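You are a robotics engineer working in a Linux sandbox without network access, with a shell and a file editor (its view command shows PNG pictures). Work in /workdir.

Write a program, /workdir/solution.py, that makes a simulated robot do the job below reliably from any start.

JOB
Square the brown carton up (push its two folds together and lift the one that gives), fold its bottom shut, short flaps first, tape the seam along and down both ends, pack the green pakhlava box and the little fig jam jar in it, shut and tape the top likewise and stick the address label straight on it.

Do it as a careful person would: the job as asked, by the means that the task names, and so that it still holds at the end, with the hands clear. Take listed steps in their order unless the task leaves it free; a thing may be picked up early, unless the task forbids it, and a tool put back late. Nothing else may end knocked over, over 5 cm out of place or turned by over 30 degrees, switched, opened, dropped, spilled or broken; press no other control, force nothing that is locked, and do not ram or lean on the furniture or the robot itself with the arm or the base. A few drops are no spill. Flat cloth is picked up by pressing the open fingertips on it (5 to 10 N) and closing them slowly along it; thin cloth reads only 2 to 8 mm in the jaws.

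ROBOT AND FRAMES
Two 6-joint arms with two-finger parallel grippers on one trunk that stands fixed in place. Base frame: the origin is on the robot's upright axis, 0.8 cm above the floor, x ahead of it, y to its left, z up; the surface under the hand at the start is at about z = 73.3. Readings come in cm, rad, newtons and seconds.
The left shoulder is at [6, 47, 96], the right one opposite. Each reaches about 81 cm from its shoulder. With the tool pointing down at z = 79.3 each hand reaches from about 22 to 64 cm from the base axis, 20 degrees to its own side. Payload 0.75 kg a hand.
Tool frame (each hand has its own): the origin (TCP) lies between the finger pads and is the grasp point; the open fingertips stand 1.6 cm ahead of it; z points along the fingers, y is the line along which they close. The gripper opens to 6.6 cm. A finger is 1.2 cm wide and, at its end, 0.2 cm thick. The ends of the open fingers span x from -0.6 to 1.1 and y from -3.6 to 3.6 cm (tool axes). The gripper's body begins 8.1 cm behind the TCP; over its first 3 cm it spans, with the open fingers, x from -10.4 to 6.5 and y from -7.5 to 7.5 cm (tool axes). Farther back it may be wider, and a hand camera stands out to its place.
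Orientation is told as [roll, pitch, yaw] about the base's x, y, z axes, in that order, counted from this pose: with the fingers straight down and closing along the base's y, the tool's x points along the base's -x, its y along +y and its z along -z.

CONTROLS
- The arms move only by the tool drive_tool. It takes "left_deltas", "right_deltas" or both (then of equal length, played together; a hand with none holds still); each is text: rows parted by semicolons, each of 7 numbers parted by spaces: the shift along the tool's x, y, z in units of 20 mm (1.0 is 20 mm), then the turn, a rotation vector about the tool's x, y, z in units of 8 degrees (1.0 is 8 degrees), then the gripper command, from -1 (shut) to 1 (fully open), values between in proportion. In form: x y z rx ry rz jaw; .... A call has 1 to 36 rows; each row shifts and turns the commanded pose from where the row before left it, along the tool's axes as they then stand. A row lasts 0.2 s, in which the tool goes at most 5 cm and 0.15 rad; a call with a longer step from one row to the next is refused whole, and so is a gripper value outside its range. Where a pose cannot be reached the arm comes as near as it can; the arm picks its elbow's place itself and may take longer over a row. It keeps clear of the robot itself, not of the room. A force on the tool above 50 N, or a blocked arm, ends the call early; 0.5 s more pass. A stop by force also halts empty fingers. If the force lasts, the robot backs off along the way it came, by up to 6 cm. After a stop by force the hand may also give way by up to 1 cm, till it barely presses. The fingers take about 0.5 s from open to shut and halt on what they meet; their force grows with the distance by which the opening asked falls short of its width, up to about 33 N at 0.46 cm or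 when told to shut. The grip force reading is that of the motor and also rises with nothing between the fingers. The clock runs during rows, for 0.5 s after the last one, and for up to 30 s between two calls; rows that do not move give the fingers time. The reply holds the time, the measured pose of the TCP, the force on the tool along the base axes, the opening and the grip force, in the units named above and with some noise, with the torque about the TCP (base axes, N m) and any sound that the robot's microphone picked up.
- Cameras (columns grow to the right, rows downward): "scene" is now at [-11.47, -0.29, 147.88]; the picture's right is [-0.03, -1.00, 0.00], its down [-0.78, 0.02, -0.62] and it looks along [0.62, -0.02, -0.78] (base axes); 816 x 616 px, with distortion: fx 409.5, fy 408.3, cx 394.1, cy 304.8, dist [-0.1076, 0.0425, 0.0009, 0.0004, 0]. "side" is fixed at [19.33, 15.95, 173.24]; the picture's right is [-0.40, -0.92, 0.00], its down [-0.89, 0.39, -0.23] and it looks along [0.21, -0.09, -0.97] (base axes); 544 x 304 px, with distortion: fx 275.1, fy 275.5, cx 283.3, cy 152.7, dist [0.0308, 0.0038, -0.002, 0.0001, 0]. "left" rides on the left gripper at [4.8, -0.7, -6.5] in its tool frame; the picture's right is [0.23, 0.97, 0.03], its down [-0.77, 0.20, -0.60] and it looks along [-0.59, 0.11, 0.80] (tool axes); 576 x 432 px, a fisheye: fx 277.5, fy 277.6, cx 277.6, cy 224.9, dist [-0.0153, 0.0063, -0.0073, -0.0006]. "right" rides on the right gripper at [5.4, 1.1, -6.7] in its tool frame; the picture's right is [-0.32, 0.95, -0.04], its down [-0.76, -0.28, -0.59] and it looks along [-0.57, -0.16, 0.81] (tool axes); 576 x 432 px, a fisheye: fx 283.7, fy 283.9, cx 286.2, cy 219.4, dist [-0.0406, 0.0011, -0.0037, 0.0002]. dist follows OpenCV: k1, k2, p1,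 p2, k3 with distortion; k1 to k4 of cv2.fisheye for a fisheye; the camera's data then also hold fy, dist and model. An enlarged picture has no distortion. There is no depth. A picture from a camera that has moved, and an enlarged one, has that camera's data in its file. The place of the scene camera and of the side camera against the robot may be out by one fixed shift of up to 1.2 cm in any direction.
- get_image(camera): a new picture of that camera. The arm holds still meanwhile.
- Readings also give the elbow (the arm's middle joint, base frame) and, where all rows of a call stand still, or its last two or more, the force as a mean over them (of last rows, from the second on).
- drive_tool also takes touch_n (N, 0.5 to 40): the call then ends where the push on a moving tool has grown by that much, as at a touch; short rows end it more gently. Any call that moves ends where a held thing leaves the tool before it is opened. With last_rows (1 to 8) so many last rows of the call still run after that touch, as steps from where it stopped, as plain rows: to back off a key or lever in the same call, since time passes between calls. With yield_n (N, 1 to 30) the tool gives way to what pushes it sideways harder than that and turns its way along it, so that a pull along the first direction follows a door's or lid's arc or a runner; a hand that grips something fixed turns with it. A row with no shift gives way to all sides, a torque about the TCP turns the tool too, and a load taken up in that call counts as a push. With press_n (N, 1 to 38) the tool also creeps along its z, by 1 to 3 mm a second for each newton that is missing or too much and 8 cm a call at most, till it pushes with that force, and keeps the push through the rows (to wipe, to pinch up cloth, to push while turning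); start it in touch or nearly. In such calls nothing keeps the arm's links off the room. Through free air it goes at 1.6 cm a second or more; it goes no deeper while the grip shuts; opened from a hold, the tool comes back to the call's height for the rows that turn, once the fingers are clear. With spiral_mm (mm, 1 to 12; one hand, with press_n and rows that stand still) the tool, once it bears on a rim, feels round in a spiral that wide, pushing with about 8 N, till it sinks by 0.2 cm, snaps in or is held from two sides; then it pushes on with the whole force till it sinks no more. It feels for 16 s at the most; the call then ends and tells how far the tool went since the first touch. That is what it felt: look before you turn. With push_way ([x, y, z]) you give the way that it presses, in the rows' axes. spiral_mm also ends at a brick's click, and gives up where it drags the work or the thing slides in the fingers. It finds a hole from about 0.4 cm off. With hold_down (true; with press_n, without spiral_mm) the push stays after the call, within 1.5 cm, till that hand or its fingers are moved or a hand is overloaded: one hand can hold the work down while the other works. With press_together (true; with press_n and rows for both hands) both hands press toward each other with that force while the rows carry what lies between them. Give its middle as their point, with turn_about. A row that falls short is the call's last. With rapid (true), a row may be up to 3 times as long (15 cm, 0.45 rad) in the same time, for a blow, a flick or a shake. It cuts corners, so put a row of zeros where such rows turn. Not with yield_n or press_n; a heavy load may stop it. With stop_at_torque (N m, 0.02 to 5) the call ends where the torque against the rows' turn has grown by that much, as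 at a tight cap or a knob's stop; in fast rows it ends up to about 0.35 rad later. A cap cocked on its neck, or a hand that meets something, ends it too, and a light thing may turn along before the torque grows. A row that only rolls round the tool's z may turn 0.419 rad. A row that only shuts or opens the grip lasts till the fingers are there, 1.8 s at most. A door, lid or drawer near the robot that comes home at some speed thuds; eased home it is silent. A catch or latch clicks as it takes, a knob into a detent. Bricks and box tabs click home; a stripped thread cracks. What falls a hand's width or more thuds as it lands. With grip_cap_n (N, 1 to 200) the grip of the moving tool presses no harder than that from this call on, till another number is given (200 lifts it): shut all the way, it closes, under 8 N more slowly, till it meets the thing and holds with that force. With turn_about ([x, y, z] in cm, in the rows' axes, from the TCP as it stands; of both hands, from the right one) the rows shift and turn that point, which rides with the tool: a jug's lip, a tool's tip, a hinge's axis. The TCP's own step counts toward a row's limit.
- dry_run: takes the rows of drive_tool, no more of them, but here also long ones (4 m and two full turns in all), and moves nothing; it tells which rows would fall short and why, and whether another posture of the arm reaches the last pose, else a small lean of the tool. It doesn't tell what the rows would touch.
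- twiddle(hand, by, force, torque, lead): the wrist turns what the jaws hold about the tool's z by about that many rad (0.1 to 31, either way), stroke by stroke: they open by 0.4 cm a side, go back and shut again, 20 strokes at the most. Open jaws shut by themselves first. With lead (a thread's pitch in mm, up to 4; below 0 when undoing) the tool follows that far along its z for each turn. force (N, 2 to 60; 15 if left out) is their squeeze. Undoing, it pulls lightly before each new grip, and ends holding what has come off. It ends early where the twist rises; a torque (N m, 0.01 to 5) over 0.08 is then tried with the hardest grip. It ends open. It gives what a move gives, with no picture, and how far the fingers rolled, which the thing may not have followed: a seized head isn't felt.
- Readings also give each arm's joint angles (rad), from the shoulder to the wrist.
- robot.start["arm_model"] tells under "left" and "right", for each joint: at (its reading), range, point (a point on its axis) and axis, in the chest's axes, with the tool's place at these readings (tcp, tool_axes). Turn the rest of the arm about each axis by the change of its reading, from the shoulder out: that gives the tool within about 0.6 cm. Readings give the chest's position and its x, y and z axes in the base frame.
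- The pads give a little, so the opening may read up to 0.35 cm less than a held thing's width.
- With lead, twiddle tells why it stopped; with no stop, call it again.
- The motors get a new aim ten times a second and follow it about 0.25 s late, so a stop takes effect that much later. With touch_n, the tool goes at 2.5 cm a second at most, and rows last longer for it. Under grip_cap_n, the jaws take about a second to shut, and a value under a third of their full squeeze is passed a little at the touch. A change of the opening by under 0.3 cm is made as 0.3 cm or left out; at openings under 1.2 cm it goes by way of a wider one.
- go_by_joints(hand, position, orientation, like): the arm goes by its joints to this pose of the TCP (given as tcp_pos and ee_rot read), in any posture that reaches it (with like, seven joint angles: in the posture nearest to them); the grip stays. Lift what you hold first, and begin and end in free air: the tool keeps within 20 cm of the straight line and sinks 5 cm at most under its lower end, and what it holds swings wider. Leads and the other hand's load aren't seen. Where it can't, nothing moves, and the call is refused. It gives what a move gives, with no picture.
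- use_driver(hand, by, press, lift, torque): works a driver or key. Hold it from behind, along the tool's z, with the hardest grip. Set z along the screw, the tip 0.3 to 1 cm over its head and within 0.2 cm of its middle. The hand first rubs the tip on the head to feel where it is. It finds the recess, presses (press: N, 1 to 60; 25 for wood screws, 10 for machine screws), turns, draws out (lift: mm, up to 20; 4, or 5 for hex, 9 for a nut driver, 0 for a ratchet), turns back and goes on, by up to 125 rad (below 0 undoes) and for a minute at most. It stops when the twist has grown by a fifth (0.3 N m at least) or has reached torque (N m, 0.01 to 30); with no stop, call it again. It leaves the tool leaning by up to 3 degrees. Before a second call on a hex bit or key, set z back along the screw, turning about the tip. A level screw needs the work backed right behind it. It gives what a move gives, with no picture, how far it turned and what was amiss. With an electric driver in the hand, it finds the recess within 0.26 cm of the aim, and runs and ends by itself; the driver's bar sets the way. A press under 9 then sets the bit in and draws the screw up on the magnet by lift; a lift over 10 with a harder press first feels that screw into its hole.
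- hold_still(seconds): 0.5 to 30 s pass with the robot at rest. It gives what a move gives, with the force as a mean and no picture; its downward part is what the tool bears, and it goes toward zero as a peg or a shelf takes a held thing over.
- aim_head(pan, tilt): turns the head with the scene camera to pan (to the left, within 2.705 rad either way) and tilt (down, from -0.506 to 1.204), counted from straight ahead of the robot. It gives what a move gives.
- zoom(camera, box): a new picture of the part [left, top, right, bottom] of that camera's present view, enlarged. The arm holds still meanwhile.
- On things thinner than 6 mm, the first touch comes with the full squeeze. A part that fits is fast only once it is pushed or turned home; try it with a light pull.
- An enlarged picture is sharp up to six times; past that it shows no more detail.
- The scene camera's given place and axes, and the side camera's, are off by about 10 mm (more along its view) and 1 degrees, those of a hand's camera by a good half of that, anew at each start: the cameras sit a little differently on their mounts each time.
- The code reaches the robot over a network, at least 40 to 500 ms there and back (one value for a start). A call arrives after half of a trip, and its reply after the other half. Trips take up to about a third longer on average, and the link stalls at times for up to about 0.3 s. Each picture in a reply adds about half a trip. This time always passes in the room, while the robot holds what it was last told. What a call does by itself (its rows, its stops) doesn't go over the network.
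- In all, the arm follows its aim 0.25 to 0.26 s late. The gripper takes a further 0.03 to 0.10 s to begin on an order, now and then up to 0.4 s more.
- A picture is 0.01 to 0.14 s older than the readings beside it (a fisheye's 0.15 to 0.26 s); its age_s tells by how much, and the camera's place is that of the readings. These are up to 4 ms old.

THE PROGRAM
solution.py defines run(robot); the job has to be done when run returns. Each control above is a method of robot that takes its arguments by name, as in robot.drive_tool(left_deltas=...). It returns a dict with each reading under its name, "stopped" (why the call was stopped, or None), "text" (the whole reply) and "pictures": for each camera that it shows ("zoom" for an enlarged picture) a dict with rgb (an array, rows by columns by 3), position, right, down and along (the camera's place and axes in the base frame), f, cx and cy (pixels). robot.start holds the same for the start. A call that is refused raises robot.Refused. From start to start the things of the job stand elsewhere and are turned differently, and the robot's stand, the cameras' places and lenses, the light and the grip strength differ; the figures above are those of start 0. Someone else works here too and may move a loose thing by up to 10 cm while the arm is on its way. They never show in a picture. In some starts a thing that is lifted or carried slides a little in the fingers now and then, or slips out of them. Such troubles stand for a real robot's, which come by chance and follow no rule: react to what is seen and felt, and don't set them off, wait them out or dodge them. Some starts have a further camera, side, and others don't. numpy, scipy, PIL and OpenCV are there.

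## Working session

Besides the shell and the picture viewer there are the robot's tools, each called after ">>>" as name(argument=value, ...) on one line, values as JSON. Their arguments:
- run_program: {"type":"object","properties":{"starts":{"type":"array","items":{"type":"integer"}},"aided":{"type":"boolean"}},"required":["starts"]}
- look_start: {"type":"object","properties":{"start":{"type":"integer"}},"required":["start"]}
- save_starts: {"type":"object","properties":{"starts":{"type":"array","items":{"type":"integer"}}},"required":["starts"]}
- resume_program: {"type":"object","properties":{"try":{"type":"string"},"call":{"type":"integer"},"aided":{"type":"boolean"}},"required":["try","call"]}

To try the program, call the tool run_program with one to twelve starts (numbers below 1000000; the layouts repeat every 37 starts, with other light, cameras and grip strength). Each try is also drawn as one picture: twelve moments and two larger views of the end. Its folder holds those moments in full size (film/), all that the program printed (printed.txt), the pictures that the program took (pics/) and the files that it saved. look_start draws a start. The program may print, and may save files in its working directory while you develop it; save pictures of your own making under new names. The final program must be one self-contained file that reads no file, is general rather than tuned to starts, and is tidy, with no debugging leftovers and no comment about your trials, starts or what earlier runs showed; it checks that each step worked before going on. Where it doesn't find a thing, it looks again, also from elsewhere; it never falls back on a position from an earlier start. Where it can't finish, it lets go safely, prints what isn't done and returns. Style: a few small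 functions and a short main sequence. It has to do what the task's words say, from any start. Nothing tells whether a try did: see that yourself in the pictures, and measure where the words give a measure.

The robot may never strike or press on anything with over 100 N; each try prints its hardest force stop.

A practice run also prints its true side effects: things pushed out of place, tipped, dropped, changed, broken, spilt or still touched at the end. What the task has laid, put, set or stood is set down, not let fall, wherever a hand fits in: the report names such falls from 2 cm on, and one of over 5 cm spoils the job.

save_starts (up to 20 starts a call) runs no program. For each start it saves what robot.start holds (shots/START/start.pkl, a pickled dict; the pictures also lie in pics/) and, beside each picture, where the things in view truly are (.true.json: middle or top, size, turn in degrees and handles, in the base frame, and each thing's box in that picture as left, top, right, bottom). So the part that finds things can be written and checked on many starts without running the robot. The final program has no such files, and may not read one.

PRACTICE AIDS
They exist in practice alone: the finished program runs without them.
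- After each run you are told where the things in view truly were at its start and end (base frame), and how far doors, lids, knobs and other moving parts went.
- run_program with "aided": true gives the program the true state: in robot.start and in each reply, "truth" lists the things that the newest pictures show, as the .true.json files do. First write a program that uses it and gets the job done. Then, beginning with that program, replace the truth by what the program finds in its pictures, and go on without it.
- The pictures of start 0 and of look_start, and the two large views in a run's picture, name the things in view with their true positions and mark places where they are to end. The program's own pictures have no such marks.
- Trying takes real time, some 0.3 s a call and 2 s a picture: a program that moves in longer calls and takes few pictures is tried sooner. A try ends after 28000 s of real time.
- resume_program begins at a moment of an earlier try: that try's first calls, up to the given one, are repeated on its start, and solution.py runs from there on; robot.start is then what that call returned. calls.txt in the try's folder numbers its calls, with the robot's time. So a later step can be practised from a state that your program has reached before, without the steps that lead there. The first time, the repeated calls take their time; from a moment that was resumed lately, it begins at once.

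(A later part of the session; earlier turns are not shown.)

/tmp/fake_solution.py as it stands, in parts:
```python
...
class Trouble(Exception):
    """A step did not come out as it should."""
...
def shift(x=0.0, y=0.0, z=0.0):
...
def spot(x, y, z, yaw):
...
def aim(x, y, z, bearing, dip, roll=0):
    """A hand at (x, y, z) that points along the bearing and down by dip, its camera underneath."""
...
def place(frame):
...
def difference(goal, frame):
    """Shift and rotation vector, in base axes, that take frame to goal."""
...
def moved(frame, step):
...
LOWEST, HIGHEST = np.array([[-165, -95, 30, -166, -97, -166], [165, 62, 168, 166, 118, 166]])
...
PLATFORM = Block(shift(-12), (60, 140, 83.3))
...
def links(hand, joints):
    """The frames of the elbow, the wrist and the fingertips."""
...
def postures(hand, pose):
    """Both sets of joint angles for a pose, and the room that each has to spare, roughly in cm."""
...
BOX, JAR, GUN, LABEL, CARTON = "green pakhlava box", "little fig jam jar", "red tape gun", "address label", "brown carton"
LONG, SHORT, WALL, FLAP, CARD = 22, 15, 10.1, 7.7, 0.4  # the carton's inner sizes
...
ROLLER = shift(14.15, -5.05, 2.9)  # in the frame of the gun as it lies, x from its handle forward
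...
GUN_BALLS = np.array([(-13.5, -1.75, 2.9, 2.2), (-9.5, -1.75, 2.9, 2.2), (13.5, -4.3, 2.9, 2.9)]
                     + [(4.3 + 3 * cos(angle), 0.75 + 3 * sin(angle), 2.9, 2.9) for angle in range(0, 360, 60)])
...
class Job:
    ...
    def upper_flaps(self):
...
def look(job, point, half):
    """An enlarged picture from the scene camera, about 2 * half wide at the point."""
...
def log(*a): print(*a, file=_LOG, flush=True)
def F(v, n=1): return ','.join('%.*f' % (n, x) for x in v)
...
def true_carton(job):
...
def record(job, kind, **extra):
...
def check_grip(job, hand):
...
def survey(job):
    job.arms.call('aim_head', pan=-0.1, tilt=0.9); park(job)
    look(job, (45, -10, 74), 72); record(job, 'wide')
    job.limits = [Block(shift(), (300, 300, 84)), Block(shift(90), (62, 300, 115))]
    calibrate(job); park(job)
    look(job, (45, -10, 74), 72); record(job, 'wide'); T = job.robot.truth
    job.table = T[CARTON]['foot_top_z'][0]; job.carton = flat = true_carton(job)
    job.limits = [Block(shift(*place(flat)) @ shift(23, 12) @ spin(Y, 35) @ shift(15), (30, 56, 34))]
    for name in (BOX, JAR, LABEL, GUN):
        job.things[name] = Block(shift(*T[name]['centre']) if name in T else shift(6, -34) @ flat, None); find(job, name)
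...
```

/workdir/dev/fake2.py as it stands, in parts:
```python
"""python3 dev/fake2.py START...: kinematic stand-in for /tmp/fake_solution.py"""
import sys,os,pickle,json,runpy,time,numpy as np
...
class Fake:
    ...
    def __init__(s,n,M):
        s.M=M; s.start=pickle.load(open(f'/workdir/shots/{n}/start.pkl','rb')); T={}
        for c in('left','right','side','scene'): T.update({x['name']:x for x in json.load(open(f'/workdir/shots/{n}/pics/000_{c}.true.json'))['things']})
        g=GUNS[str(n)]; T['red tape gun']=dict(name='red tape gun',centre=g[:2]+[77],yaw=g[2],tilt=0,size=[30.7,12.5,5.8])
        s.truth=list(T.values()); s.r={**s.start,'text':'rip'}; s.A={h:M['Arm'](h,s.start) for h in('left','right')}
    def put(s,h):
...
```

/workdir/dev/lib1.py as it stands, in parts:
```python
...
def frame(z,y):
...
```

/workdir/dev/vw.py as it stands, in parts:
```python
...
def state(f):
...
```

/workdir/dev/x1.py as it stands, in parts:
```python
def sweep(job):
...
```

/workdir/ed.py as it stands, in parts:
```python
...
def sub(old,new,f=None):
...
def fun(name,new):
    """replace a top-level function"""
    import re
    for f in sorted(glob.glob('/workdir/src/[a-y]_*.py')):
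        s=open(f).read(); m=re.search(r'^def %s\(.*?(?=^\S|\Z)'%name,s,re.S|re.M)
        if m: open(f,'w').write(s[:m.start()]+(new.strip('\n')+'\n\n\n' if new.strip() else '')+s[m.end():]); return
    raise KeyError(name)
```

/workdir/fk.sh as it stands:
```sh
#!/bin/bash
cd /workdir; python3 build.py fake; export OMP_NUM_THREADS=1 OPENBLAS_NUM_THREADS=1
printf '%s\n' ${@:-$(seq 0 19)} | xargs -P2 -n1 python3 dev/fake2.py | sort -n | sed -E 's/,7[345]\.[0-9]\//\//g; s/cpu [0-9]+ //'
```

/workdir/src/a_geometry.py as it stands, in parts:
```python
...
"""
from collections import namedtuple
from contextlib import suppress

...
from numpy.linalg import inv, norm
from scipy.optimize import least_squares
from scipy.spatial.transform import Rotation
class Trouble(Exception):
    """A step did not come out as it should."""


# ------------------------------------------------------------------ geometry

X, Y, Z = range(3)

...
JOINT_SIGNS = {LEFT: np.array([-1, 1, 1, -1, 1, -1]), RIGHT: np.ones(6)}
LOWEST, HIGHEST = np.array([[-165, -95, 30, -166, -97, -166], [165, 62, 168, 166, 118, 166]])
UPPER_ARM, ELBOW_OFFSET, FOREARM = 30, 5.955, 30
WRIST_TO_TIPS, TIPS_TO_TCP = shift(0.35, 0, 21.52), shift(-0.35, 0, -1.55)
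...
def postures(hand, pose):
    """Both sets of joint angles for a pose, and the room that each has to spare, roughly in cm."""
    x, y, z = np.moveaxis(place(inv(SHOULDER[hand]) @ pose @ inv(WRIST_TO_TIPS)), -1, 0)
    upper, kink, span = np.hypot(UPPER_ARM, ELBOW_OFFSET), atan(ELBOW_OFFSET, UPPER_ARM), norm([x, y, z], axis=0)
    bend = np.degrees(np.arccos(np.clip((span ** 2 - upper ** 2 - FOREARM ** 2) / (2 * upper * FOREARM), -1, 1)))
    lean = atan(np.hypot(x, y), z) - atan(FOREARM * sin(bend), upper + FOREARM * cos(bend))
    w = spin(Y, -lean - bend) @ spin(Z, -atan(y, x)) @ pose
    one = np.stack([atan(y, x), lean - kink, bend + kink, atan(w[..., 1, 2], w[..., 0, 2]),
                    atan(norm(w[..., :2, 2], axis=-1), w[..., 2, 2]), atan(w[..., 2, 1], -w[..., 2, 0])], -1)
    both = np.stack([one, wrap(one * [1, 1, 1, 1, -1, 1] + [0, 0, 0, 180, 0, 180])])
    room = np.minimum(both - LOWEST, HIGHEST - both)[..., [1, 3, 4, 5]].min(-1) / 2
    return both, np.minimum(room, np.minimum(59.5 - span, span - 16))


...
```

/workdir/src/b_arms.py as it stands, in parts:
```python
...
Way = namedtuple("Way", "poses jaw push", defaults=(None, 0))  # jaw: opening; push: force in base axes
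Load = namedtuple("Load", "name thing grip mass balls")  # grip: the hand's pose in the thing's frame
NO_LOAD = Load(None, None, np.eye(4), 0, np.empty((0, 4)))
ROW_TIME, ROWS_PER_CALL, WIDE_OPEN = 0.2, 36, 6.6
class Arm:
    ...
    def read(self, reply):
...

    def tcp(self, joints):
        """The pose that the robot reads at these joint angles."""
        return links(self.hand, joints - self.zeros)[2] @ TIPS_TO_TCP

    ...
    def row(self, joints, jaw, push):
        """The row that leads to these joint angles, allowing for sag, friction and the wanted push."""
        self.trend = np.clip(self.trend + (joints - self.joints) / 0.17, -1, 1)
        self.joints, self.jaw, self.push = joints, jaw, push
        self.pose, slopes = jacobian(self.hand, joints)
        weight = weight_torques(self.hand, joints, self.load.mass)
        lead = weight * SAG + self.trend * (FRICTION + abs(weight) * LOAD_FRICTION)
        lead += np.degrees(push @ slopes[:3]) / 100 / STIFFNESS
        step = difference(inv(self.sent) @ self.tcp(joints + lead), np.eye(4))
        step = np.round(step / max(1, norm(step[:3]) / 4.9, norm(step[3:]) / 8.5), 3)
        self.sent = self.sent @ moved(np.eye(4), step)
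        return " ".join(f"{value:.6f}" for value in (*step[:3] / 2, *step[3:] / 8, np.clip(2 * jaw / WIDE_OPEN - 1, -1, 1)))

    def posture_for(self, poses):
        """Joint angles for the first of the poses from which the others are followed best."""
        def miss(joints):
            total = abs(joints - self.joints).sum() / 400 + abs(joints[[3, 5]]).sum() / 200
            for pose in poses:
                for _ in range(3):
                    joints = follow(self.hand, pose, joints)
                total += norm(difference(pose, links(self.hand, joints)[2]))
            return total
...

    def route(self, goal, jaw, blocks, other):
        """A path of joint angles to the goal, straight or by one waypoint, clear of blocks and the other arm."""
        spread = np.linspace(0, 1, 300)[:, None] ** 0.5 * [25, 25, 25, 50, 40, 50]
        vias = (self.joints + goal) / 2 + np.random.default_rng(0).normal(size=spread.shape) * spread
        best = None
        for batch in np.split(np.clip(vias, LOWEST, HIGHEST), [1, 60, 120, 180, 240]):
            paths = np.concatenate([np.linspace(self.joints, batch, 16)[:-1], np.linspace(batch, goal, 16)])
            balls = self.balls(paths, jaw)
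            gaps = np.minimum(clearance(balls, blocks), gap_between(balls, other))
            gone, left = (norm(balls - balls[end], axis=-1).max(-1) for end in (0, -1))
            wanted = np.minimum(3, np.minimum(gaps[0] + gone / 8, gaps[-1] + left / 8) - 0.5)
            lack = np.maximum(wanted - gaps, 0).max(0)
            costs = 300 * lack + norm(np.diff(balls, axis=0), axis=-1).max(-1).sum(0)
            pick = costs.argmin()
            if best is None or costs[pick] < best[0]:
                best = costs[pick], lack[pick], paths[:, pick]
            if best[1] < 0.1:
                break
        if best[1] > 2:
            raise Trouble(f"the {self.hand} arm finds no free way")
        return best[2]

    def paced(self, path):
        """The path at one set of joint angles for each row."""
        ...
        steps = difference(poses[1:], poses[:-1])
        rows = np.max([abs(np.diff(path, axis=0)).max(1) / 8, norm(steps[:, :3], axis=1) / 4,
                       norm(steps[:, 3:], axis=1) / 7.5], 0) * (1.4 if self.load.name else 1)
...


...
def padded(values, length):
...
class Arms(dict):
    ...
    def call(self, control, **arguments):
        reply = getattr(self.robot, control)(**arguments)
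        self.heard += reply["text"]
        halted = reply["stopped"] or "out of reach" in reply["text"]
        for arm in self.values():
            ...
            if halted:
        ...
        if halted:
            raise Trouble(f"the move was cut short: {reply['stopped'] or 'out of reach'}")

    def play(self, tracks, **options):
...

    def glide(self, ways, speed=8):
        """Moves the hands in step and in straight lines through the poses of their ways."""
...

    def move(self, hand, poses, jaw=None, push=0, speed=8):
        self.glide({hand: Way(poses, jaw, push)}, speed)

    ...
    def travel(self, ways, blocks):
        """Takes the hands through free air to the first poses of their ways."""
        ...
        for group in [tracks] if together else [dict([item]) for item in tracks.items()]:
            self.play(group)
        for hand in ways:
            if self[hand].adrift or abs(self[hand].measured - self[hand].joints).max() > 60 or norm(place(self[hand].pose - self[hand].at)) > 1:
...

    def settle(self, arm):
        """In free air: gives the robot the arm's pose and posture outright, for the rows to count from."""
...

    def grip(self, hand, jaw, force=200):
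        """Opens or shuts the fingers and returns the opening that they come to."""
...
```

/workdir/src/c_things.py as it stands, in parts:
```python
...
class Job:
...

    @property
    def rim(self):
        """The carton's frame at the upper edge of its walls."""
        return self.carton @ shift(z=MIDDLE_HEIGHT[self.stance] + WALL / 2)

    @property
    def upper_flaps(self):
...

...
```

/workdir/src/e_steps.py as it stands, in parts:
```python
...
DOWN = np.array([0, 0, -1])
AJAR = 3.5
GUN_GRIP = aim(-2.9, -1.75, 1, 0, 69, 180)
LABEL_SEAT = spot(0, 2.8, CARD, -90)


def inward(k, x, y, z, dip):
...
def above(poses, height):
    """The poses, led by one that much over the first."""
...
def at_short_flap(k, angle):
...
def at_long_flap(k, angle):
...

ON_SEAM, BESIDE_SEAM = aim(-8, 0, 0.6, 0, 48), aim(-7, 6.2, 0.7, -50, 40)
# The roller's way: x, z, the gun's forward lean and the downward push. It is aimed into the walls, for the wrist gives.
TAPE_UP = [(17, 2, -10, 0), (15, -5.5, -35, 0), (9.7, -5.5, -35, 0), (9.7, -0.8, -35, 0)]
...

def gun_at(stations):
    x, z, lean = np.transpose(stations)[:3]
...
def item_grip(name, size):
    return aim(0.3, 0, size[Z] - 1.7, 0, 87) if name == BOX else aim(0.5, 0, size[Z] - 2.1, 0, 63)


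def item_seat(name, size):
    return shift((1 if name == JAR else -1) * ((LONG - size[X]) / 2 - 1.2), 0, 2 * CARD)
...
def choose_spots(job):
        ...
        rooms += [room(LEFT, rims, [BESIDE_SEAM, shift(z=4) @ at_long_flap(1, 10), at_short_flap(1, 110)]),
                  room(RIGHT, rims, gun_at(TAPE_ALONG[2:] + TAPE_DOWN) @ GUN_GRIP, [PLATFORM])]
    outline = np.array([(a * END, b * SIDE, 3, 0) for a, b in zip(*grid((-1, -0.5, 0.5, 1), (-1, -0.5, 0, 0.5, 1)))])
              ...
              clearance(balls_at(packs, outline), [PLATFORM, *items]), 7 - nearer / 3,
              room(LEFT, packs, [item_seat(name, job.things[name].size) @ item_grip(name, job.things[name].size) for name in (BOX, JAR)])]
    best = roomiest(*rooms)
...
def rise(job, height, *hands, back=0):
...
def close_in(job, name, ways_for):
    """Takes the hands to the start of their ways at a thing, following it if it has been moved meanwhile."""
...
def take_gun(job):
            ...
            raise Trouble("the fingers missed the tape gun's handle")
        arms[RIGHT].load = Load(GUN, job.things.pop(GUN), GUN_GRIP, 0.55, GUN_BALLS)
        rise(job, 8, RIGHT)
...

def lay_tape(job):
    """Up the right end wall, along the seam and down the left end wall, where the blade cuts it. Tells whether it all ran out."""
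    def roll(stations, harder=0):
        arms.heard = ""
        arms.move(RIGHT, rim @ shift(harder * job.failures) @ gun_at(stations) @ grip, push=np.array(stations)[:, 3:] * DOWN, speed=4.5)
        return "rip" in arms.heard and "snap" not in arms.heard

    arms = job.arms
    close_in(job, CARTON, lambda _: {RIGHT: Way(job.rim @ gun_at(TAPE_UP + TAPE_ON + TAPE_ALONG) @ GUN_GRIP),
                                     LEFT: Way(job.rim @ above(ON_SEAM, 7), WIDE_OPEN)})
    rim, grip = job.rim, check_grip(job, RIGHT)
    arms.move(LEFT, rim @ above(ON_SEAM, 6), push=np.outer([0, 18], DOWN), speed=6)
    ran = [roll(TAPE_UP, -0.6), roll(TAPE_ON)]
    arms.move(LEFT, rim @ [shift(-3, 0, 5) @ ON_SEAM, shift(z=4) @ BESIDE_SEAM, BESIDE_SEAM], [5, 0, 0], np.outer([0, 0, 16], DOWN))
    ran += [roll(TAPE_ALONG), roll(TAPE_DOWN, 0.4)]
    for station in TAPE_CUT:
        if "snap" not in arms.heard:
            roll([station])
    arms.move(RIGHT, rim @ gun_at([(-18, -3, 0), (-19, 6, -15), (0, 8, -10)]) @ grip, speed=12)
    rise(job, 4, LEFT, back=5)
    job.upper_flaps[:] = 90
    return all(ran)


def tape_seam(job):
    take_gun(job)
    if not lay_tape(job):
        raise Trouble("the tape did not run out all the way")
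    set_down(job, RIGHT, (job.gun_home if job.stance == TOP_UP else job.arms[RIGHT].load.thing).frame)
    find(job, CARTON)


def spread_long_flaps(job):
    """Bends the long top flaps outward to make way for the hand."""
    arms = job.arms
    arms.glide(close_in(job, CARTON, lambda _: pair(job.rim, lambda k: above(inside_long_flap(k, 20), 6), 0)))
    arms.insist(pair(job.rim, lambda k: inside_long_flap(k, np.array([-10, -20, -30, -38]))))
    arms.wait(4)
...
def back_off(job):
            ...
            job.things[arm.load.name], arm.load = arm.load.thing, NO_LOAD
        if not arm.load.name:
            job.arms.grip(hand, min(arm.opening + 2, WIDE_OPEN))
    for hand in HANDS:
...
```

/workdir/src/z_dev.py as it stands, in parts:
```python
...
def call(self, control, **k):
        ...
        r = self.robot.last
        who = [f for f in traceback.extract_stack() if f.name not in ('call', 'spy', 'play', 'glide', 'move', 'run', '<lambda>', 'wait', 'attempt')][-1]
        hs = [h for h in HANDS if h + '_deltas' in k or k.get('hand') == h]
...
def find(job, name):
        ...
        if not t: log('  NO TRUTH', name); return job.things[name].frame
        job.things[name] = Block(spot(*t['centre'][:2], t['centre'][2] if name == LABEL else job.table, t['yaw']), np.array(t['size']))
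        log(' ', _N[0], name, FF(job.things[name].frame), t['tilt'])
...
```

```bash
cd /workdir && cp -r src src_072 && cat > /tmp/e.py <<'E'
from ed import *
sub("from collections import namedtuple\n","import re\nfrom collections import namedtuple\n")
sub("import least_squares","import least_squares, lsq_linear")
sub('''    """A step did not come out as it should."""
''','''    """A step did not come out as it should."""


class OutOfReach(Trouble):
    """An arm could not take a pose."""
''')
sub("[[-165, -95, 30, -166, -97, -166], [165, 62, 168, 166, 118, 166]])\n","[[-165, -95, 40, -166, -97, -166], [165, 62, 168, 166, 118, 166]])\nSTRIDE = 8  # the most that a joint turns in one row\n")
sub("np.minimum(59.5 - span, span - 16)","np.minimum(59 - span, span - 16)")
fun("jacobian",'''
def jacobian(hand, joints, point=np.eye(4)):
    poses = links(hand, joints + 0.01 * np.eye(7, 6))[2] @ point
    return poses[6], difference(poses[:6], poses[6]).T / 0.01
''')
fun("follow",'''
def follow(hand, pose, before, point):
    """Joint angles within a stride of those before. Where these can't give the pose, the hand leans about the point."""
    weights, joints = np.array([1, 1, 1, 0.07, 0.07, 0.07]), np.clip(before, LOWEST, HIGHEST)
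    bounds = np.clip([joints - STRIDE, joints + STRIDE], LOWEST, HIGHEST)
    for _ in range(3):
        now, slopes = jacobian(hand, joints, point)
        terms = np.vstack([slopes * weights[:, None], 0.003 * np.eye(6)])
        wanted = np.concatenate([difference(pose @ point, now) * weights, 0.003 * (before - joints)])
        joints = joints + lsq_linear(terms, wanted, bounds - joints, "bvls").x
    return joints
''')
sub('''Load = namedtuple("Load", "name thing grip mass balls")  # grip: the hand's pose in the thing's frame''',
    '''Load = namedtuple("Load", "name thing grip mass balls nose", defaults=[np.eye(4)])  # grip, nose: in the thing's frame''')
sub('''    def tcp(self, joints):''','''    @property
    def nose(self):
        """Where the hand, or what it holds, meets the work; in the hand's frame."""
        return inv(self.load.grip) @ self.load.nose

    def tcp(self, joints):''')
sub('''        self.pose, slopes = jacobian(self.hand, joints)
''','''        self.pose, slopes = links(self.hand, joints)[2], jacobian(self.hand, joints, self.nose)[1]
''')
s=open('src/b_arms.py').read()
a=s.index('        def miss(joints):'); b=s.index('    def route(')
s=s[:a]+'''        between = [moved(a, part * difference(b, a)) for a, b in zip(poses, poses[1:]) for part in np.arange(0, 1, 0.2)]
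        both, room = postures(self.hand, np.array([*between, poses[-1]]))
        turning = abs(np.diff(both, axis=1)).sum((1, 2)) + abs(both[:, 0] - self.joints).sum(1) / 2
        joints = both[np.argmin(turning + abs(both[:, 0, [3, 5]]).sum(1) - 400 * np.minimum(room, 0).mean(1)), 0]
        for _ in range(3):
            joints = follow(self.hand, poses[0], joints, self.nose)
        return joints

'''+s[b:]
a=s.index('    def glide('); b=s.index('    def move(')
s=s[:a]+'''    def spaced(self, ways, speed):
        """For each row along the ways, each hand's pose, opening and push."""
        stops = {}
        for hand, way in ways.items():
            arm, poses = self[hand], np.reshape(way.poses, (-1, 4, 4))
            jaws = np.broadcast_to(arm.jaw if way.jaw is None else way.jaw, len(poses))
            stops[hand] = [(arm.pose, arm.jaw, arm.push), *zip(poses, jaws, np.broadcast_to(way.push, (len(poses), 3)))]
        length = max(map(len, stops.values()))
        for i in range(length - 1):
            legs = {hand: padded(stops[hand], length)[i:i + 2] for hand in ways}
            steps = {hand: difference(end[0], begin[0]) for hand, (begin, end) in legs.items()}
            seconds = max(max(norm(step[:3]) / speed, norm(step[3:]) / min(5 * speed, 34)) for step in steps.values())
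            for part in np.linspace(0, 1, int(seconds / ROW_TIME) + 2)[1:]:
                yield {hand: (moved(begin[0], part * steps[hand]), *(a + part * (b - a) for a, b in zip(begin[1:], end[1:])))
                       for hand, (begin, end) in legs.items()}

    def glide(self, ways, speed=8):
        """Moves the hands in step and in straight lines through the poses of their ways."""
        joints = {hand: follow(hand, self[hand].pose, self[hand].measured, self[hand].nose) for hand in ways}
        tracks = {hand: [] for hand in ways}
        for goals in self.spaced(ways, speed):
            for _ in range(20):
                before = dict(joints)
                for hand, (pose, jaw, push) in goals.items():
                    joints[hand] = follow(hand, pose, before[hand], self[hand].nose)
                    tracks[hand].append((joints[hand], jaw, push))
                if all(abs(joints[hand] - before[hand]).max() < STRIDE - 0.01 for hand in ways):
                    break
            for hand in ways:
                if norm(place((links(hand, joints[hand])[2] - goals[hand][0]) @ self[hand].nose)) > 1:
                    raise OutOfReach(f"the work is out of the {hand} hand's reach")
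        self.play(tracks)

'''+s[b:]
open('src/b_arms.py','w').write(s)
sub("abs(np.diff(path, axis=0)).max(1) / 8,","abs(np.diff(path, axis=0)).max(1) / STRIDE,")
sub('''        self.heard += reply["text"]
''','''        self.heard += "".join(re.findall("heard:(.*)", reply["text"]))
''')
sub('''            raise Trouble(f"the move was cut short: {reply['stopped'] or 'out of reach'}")''','''            raise Trouble(reply["stopped"]) if reply["stopped"] else OutOfReach("a pose was out of reach")''')
sub('''            self.play(group)
''','''            self.sweep(group)
''')
sub('''    def settle(self, arm):''','''    def sweep(self, tracks):
        """Plays tracks through free air. Rows may fail where a wrist is straight; that place is passed by the joints."""
        try:
            self.play(tracks)
        except OutOfReach:
            hand, track = max(tracks.items(), key=lambda item: len(item[1]))
            reached = norm(difference(links(hand, np.array([state[0] for state in track]))[2], self[hand].at), axis=1).argmin()
            tracks = {hand: track[reached + 2:] or track[-1:] for hand, track in tracks.items()}
            for hand, track in tracks.items():
                self[hand].row(*track[0])
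                self.settle(self[hand])
            self.play(tracks)

    def settle(self, arm):''')
# tape
a="# The roller's way"
s=open('src/e_steps.py').read(); i=s.index(a); j=s.index('def gun_at')
s=s[:i]+'''# The roller's way, from the rim: x, z, the gun's forward lean, and the push along x and z.
TAPE_START = [(17, 2, -15, 0, 0), (14.5, -4.3, -32, 0, 0), (12.6, -4.3, -32, -5, 0)]
TAPE_UP = [(12.6, -4.3, -32, -6, 0), (12.6, -3.5, -32, -6, 2), (12.6, -0.4, -32, -6, 2)]
TAPE_ON = [(12.2, 1, -28, -5, 0), (10.5, 1.2, -18, -3, -10), (1, 1.2, 0, -3, -10)]
TAPE_ALONG = [(-11, 1.2, 24, -3, -10), (-12.3, 1.2, 30, -3, -5), (-13.6, 0.8, 33, -2, -2), (-13.6, -0.6, 33, -1, -2),
              (-12.6, -0.6, 33, 6, -2)]
TAPE_DOWN = [(-12.6, -4.6, 33, 6, -2)]
TAPE_CUT = [(-12.6, -4.6, 14, 6, 0), (-12.6, -4.6, 6, 7, 0), (-12.6, -4.6, -2, 8, 0), (-22, -2, -10, 0, 0), (-26, 0, -24, 0, 0)]


'''+s[j:]
open('src/e_steps.py','w').write(s)
sub("GUN_GRIP = aim(-2.9, -1.75, 1, 0, 69, 180)","GUN_GRIP = aim(-2.9, -1.75, 1, 0, 75, 180)")
sub("aim(-8, 0, 0.6, 0, 48), aim(-7","aim(-5, 0, 0.6, 0, 46), aim(-7")
sub("GUN_GRIP, 0.55, GUN_BALLS)","GUN_GRIP, 0.55, GUN_BALLS, ROLLER)")
fun("lay_tape",'''
def lay_tape(job):
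    """Up the right end wall, along the seam and down the left end wall, where the blade cuts it. Tells whether it all ran out."""
    def roll(stations, speed=4):
        arms.heard = ""
        arms.move(RIGHT, seam @ gun_at(stations) @ arm.load.grip, push=np.array(stations)[:, 3:] @ seam[:3, [X, Z]].T, speed=speed)
        log("    roller", F(place(inv(job.rim) @ arm.at @ arm.nose)), "q", F(arm.measured, 0), "dq", F(arm.measured - follow(RIGHT, links(RIGHT, arm.joints)[2] @ inv(arm.tcp(arm.joints)) @ arm.sent, arm.joints, np.eye(4))))
        return "rip" in arms.heard and "snap" not in arms.heard

    def felt(station):
        """How far from the station the carton keeps the roller."""
        return place(inv(seam) @ arm.at @ arm.nose)[[X, Z]] - station[:2]

    def to_seam(_):
        return {RIGHT: Way(job.rim @ gun_at(TAPE_START + TAPE_UP + TAPE_ON + TAPE_ALONG) @ arm.load.grip),
                LEFT: Way(job.rim @ above(ON_SEAM, 7), WIDE_OPEN)}

    arms, arm = job.arms, job.arms[RIGHT]
    close_in(job, CARTON, to_seam)
    check_grip(job, RIGHT)
    job.travel(to_seam(job.carton))
    arms.move(LEFT, job.rim @ above(ON_SEAM, 6), push=np.outer([0, 18], DOWN), speed=6)
    seam = job.rim
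    roll(TAPE_START)
    seam = seam @ shift(felt(TAPE_START[-1])[0])
    ran = [roll(TAPE_UP, 2.5), roll(TAPE_ON)]
    seam = seam @ shift(z=felt(TAPE_ON[-1])[1])
    arms.move(LEFT, job.rim @ [shift(-3, 0, 5) @ ON_SEAM, shift(z=4) @ BESIDE_SEAM, BESIDE_SEAM], [5, 0, 0], np.outer([0, 0, 18], DOWN))
    ran += [roll(TAPE_ON[-1:] + TAPE_ALONG), roll(TAPE_DOWN, 2.5)]
    for station in TAPE_CUT:
        if "snap" not in arms.heard:
            roll([station])
    arms.move(RIGHT, seam @ gun_at([(-18, -3, 0), (-19, 6, -15), (0, 8, -10)]) @ arm.load.grip, speed=12)
    rise(job, 4, LEFT, back=5)
    job.upper_flaps[:] = 90
    return all(ran)
''')
sub("else aim(0.5, 0, size[Z] - 2.1, 0, 63)","else aim(0.5, 0, size[Z] - 1.7, 0, 63)")
fun("item_seat","")
sub("LABEL_SEAT = spot(0, 2.8, CARD, -90)\n","LABEL_SEAT = spot(0, 2.8, CARD, -90)\nSEATS = {BOX: shift(-3.5, 0, 2 * CARD), JAR: shift(7, 0, 2 * CARD)}\n")
sub("item_seat(name, job.things[name].size)","SEATS[name]")
sub("item_seat(name, size)","SEATS[name]")
sub("t['yaw']), np.array(t['size']))","t['yaw']), np.array(t['size']) * ((.87, .87, 1) if name == JAR else 1))")
sub('''        if not arm.load.name:
            job.arms.grip(hand, min(arm.opening + 2, WIDE_OPEN))''','''        if not arm.load.name and arm.opening > arm.jaw + 0.15:
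            job.arms.grip(hand, min(arm.opening + 2, WIDE_OPEN))''')
sub("'text':'rip'","'text':'heard: rip'","dev/fake2.py")
sub("'<lambda>', 'wait', 'attempt')","'<lambda>', 'wait', 'attempt', 'sweep')")
E
PYTHONPATH=. python3 /tmp/e.py && time ./fk.sh
```

```text
0 work 43.0,-10.0/-59 pack 36.8,0.3/-59 | FAILED jar Trouble(Trouble('the fingers missed the little fig jam jar')) [('attempt', 1059)] survey.r.q4=0 room.r.q5=0 bshort.r.q2=0
1 work 43.0,-12.0/-59 pack 37.8,-3.4/-59 | DONE 317 t=654 survey.r.q4=0 t1.l.littl=0.1 t2.l.littl=-0.4 t3.l.littl=-0.6
2 work 40.0,-8.0/-56 pack 35.5,-1.4/-56 | DONE 325 t=701 survey.r.q4=0 room.r.q5=0 btape.r.q5=0 ttape.r.q5=0
3 work 40.0,-10.0/-56 pack 34.4,-1.7/-56 | DONE 320 t=681 survey.r.q4=0
4 work 41.5,-12.0/-62 pack 35.9,-1.4/-62 | DONE 314 t=675 survey.r.q4=0 jar.l.addre=0.1
5 work 38.5,-12.0/-59 pack 33.3,-3.4/-59 | DONE 319 t=677 survey.r.q4=0
6 work 43.0,-12.0/-59 pack 36.8,-1.7/-59 | FAILED jar Trouble(Trouble('the fingers missed the little fig jam jar')) [('attempt', 1059)] survey.r.q4=0
7 work 43.0,-10.0/-59 pack 36.8,0.3/-59 | DONE 318 t=675 survey.r.q4=0 bshort.r.q2=0
8 work 40.0,-8.0/-56 pack 35.5,-1.4/-56 | DONE 321 t=681 survey.r.q4=0
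9 work 43.0,-10.0/-59 pack 36.8,0.3/-59 | DONE 318 t=659 survey.r.q4=0 bshort.r.q2=0
10 work 40.0,-10.0/-56 pack 34.4,-1.7/-56 | DONE 322 t=682 survey.r.q4=0 box.l.littl=0
11 work 41.5,-12.0/-62 pack 35.9,-1.4/-62 | DONE 316 t=649 survey.r.q4=0 square.l.q1=0 box.l.littl=0.2
12 work 40.0,-10.0/-56 pack 34.4,-1.7/-56 | DONE 317 t=653 survey.r.q4=0 room.r.q5=0 btape.r.q5=0 jar.l.q3=0 ttape.r.q5=0
13 work 43.0,-10.0/-59 pack 37.8,-1.4/-59 | DONE 308 t=636 survey.r.q4=0 square.l.q1=0 bshort.r.q2=0 blong.r.q2=0 btape.r.q5=0 ttape.r.q5=0
14 work 38.5,-12.0/-59 pack 33.3,-3.4/-59 | DONE 309 t=660 survey.r.q4=0
15 work 43.0,-10.0/-59 pack 36.8,0.3/-59 | DONE 319 t=674 survey.r.q4=0 bshort.r.q2=0
16 work 38.5,-6.0/-53 pack 32.5,2.0/-53 | DONE 320 t=672 survey.r.q4=0 square.l.q1=0 bshort.r.q2=0 blong.r.q2=0 box.l.littl=-0.8 jar.l.q2=0 jar.l.q1=0
17 work 43.0,-10.0/-59 pack 36.8,0.3/-59 | FAILED jar Trouble(Trouble('the fingers missed the little fig jam jar')) [('attempt', 1059)] survey.r.q4=0 bshort.r.q2=0
18 work 41.5,-12.0/-62 pack 35.9,-1.4/-62 | DONE 313 t=672 survey.r.q4=0 btape.r.q5=0 ttape.r.q5=0
19 work 38.5,-8.0/-56 pack 34.0,-1.4/-56 | DONE 316 t=651 survey.r.q4=0 room.r.q5=0 btape.r.q5=0 ttape.r.q5=0
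real	1m25.232s
user	2m37.753s
sys	0m7.083s
```

```bash
cd /workdir && cat > /tmp/e.py <<'E'
from ed import *
sub("20:5.4}","20:4.7}","dev/fake2.py")
sub('''                  room(RIGHT, rims, gun_at(TAPE_ALONG[2:] + TAPE_DOWN) @ GUN_GRIP, [PLATFORM])]''','''                  room(RIGHT, rims, [shift(z=1) @ at_short_flap(-1, -20), at_long_flap(-1, 20)]) + 1,
                  room(RIGHT, rims, gun_at(TAPE_ALONG[2:] + TAPE_DOWN) @ GUN_GRIP, [PLATFORM])]''')
sub('''    job.table = T[CARTON]['foot_top_z'][0]; job.carton = flat = true_carton(job)
''','''    job.table = T[CARTON]['foot_top_z'][0]; job.carton = flat = true_carton(job)
    look(job, place(flat) + (36, 10, 10), 24); record(job, 'leaflet')
''')
E
PYTHONPATH=. python3 /tmp/e.py && ./fk.sh 0 6 13 16 && python3 build.py x=dev/xw.py
```

```text
0 work 43.0,-10.0/-59 pack 36.8,0.3/-59 | DONE 325 t=691 survey.r.q4=0 room.r.q5=0 bshort.r.q2=0 ttape.r.q5=0
6 work 43.0,-12.0/-59 pack 36.8,-1.7/-59 | DONE 314 t=668 survey.r.q4=0
13 work 43.0,-12.0/-59 pack 36.8,-1.7/-59 | DONE 309 t=634 survey.r.q4=0 square.l.q1=0 bshort.r.q2=0 btape.r.q5=0 ttape.r.q5=0
16 work 38.5,-6.0/-53 pack 32.5,2.0/-53 | DONE 321 t=672 survey.r.q4=0 square.l.q1=0 bshort.r.q2=0 blong.r.q2=0 box.l.littl=-0.8 jar.l.q2=0 jar.l.q1=0
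```

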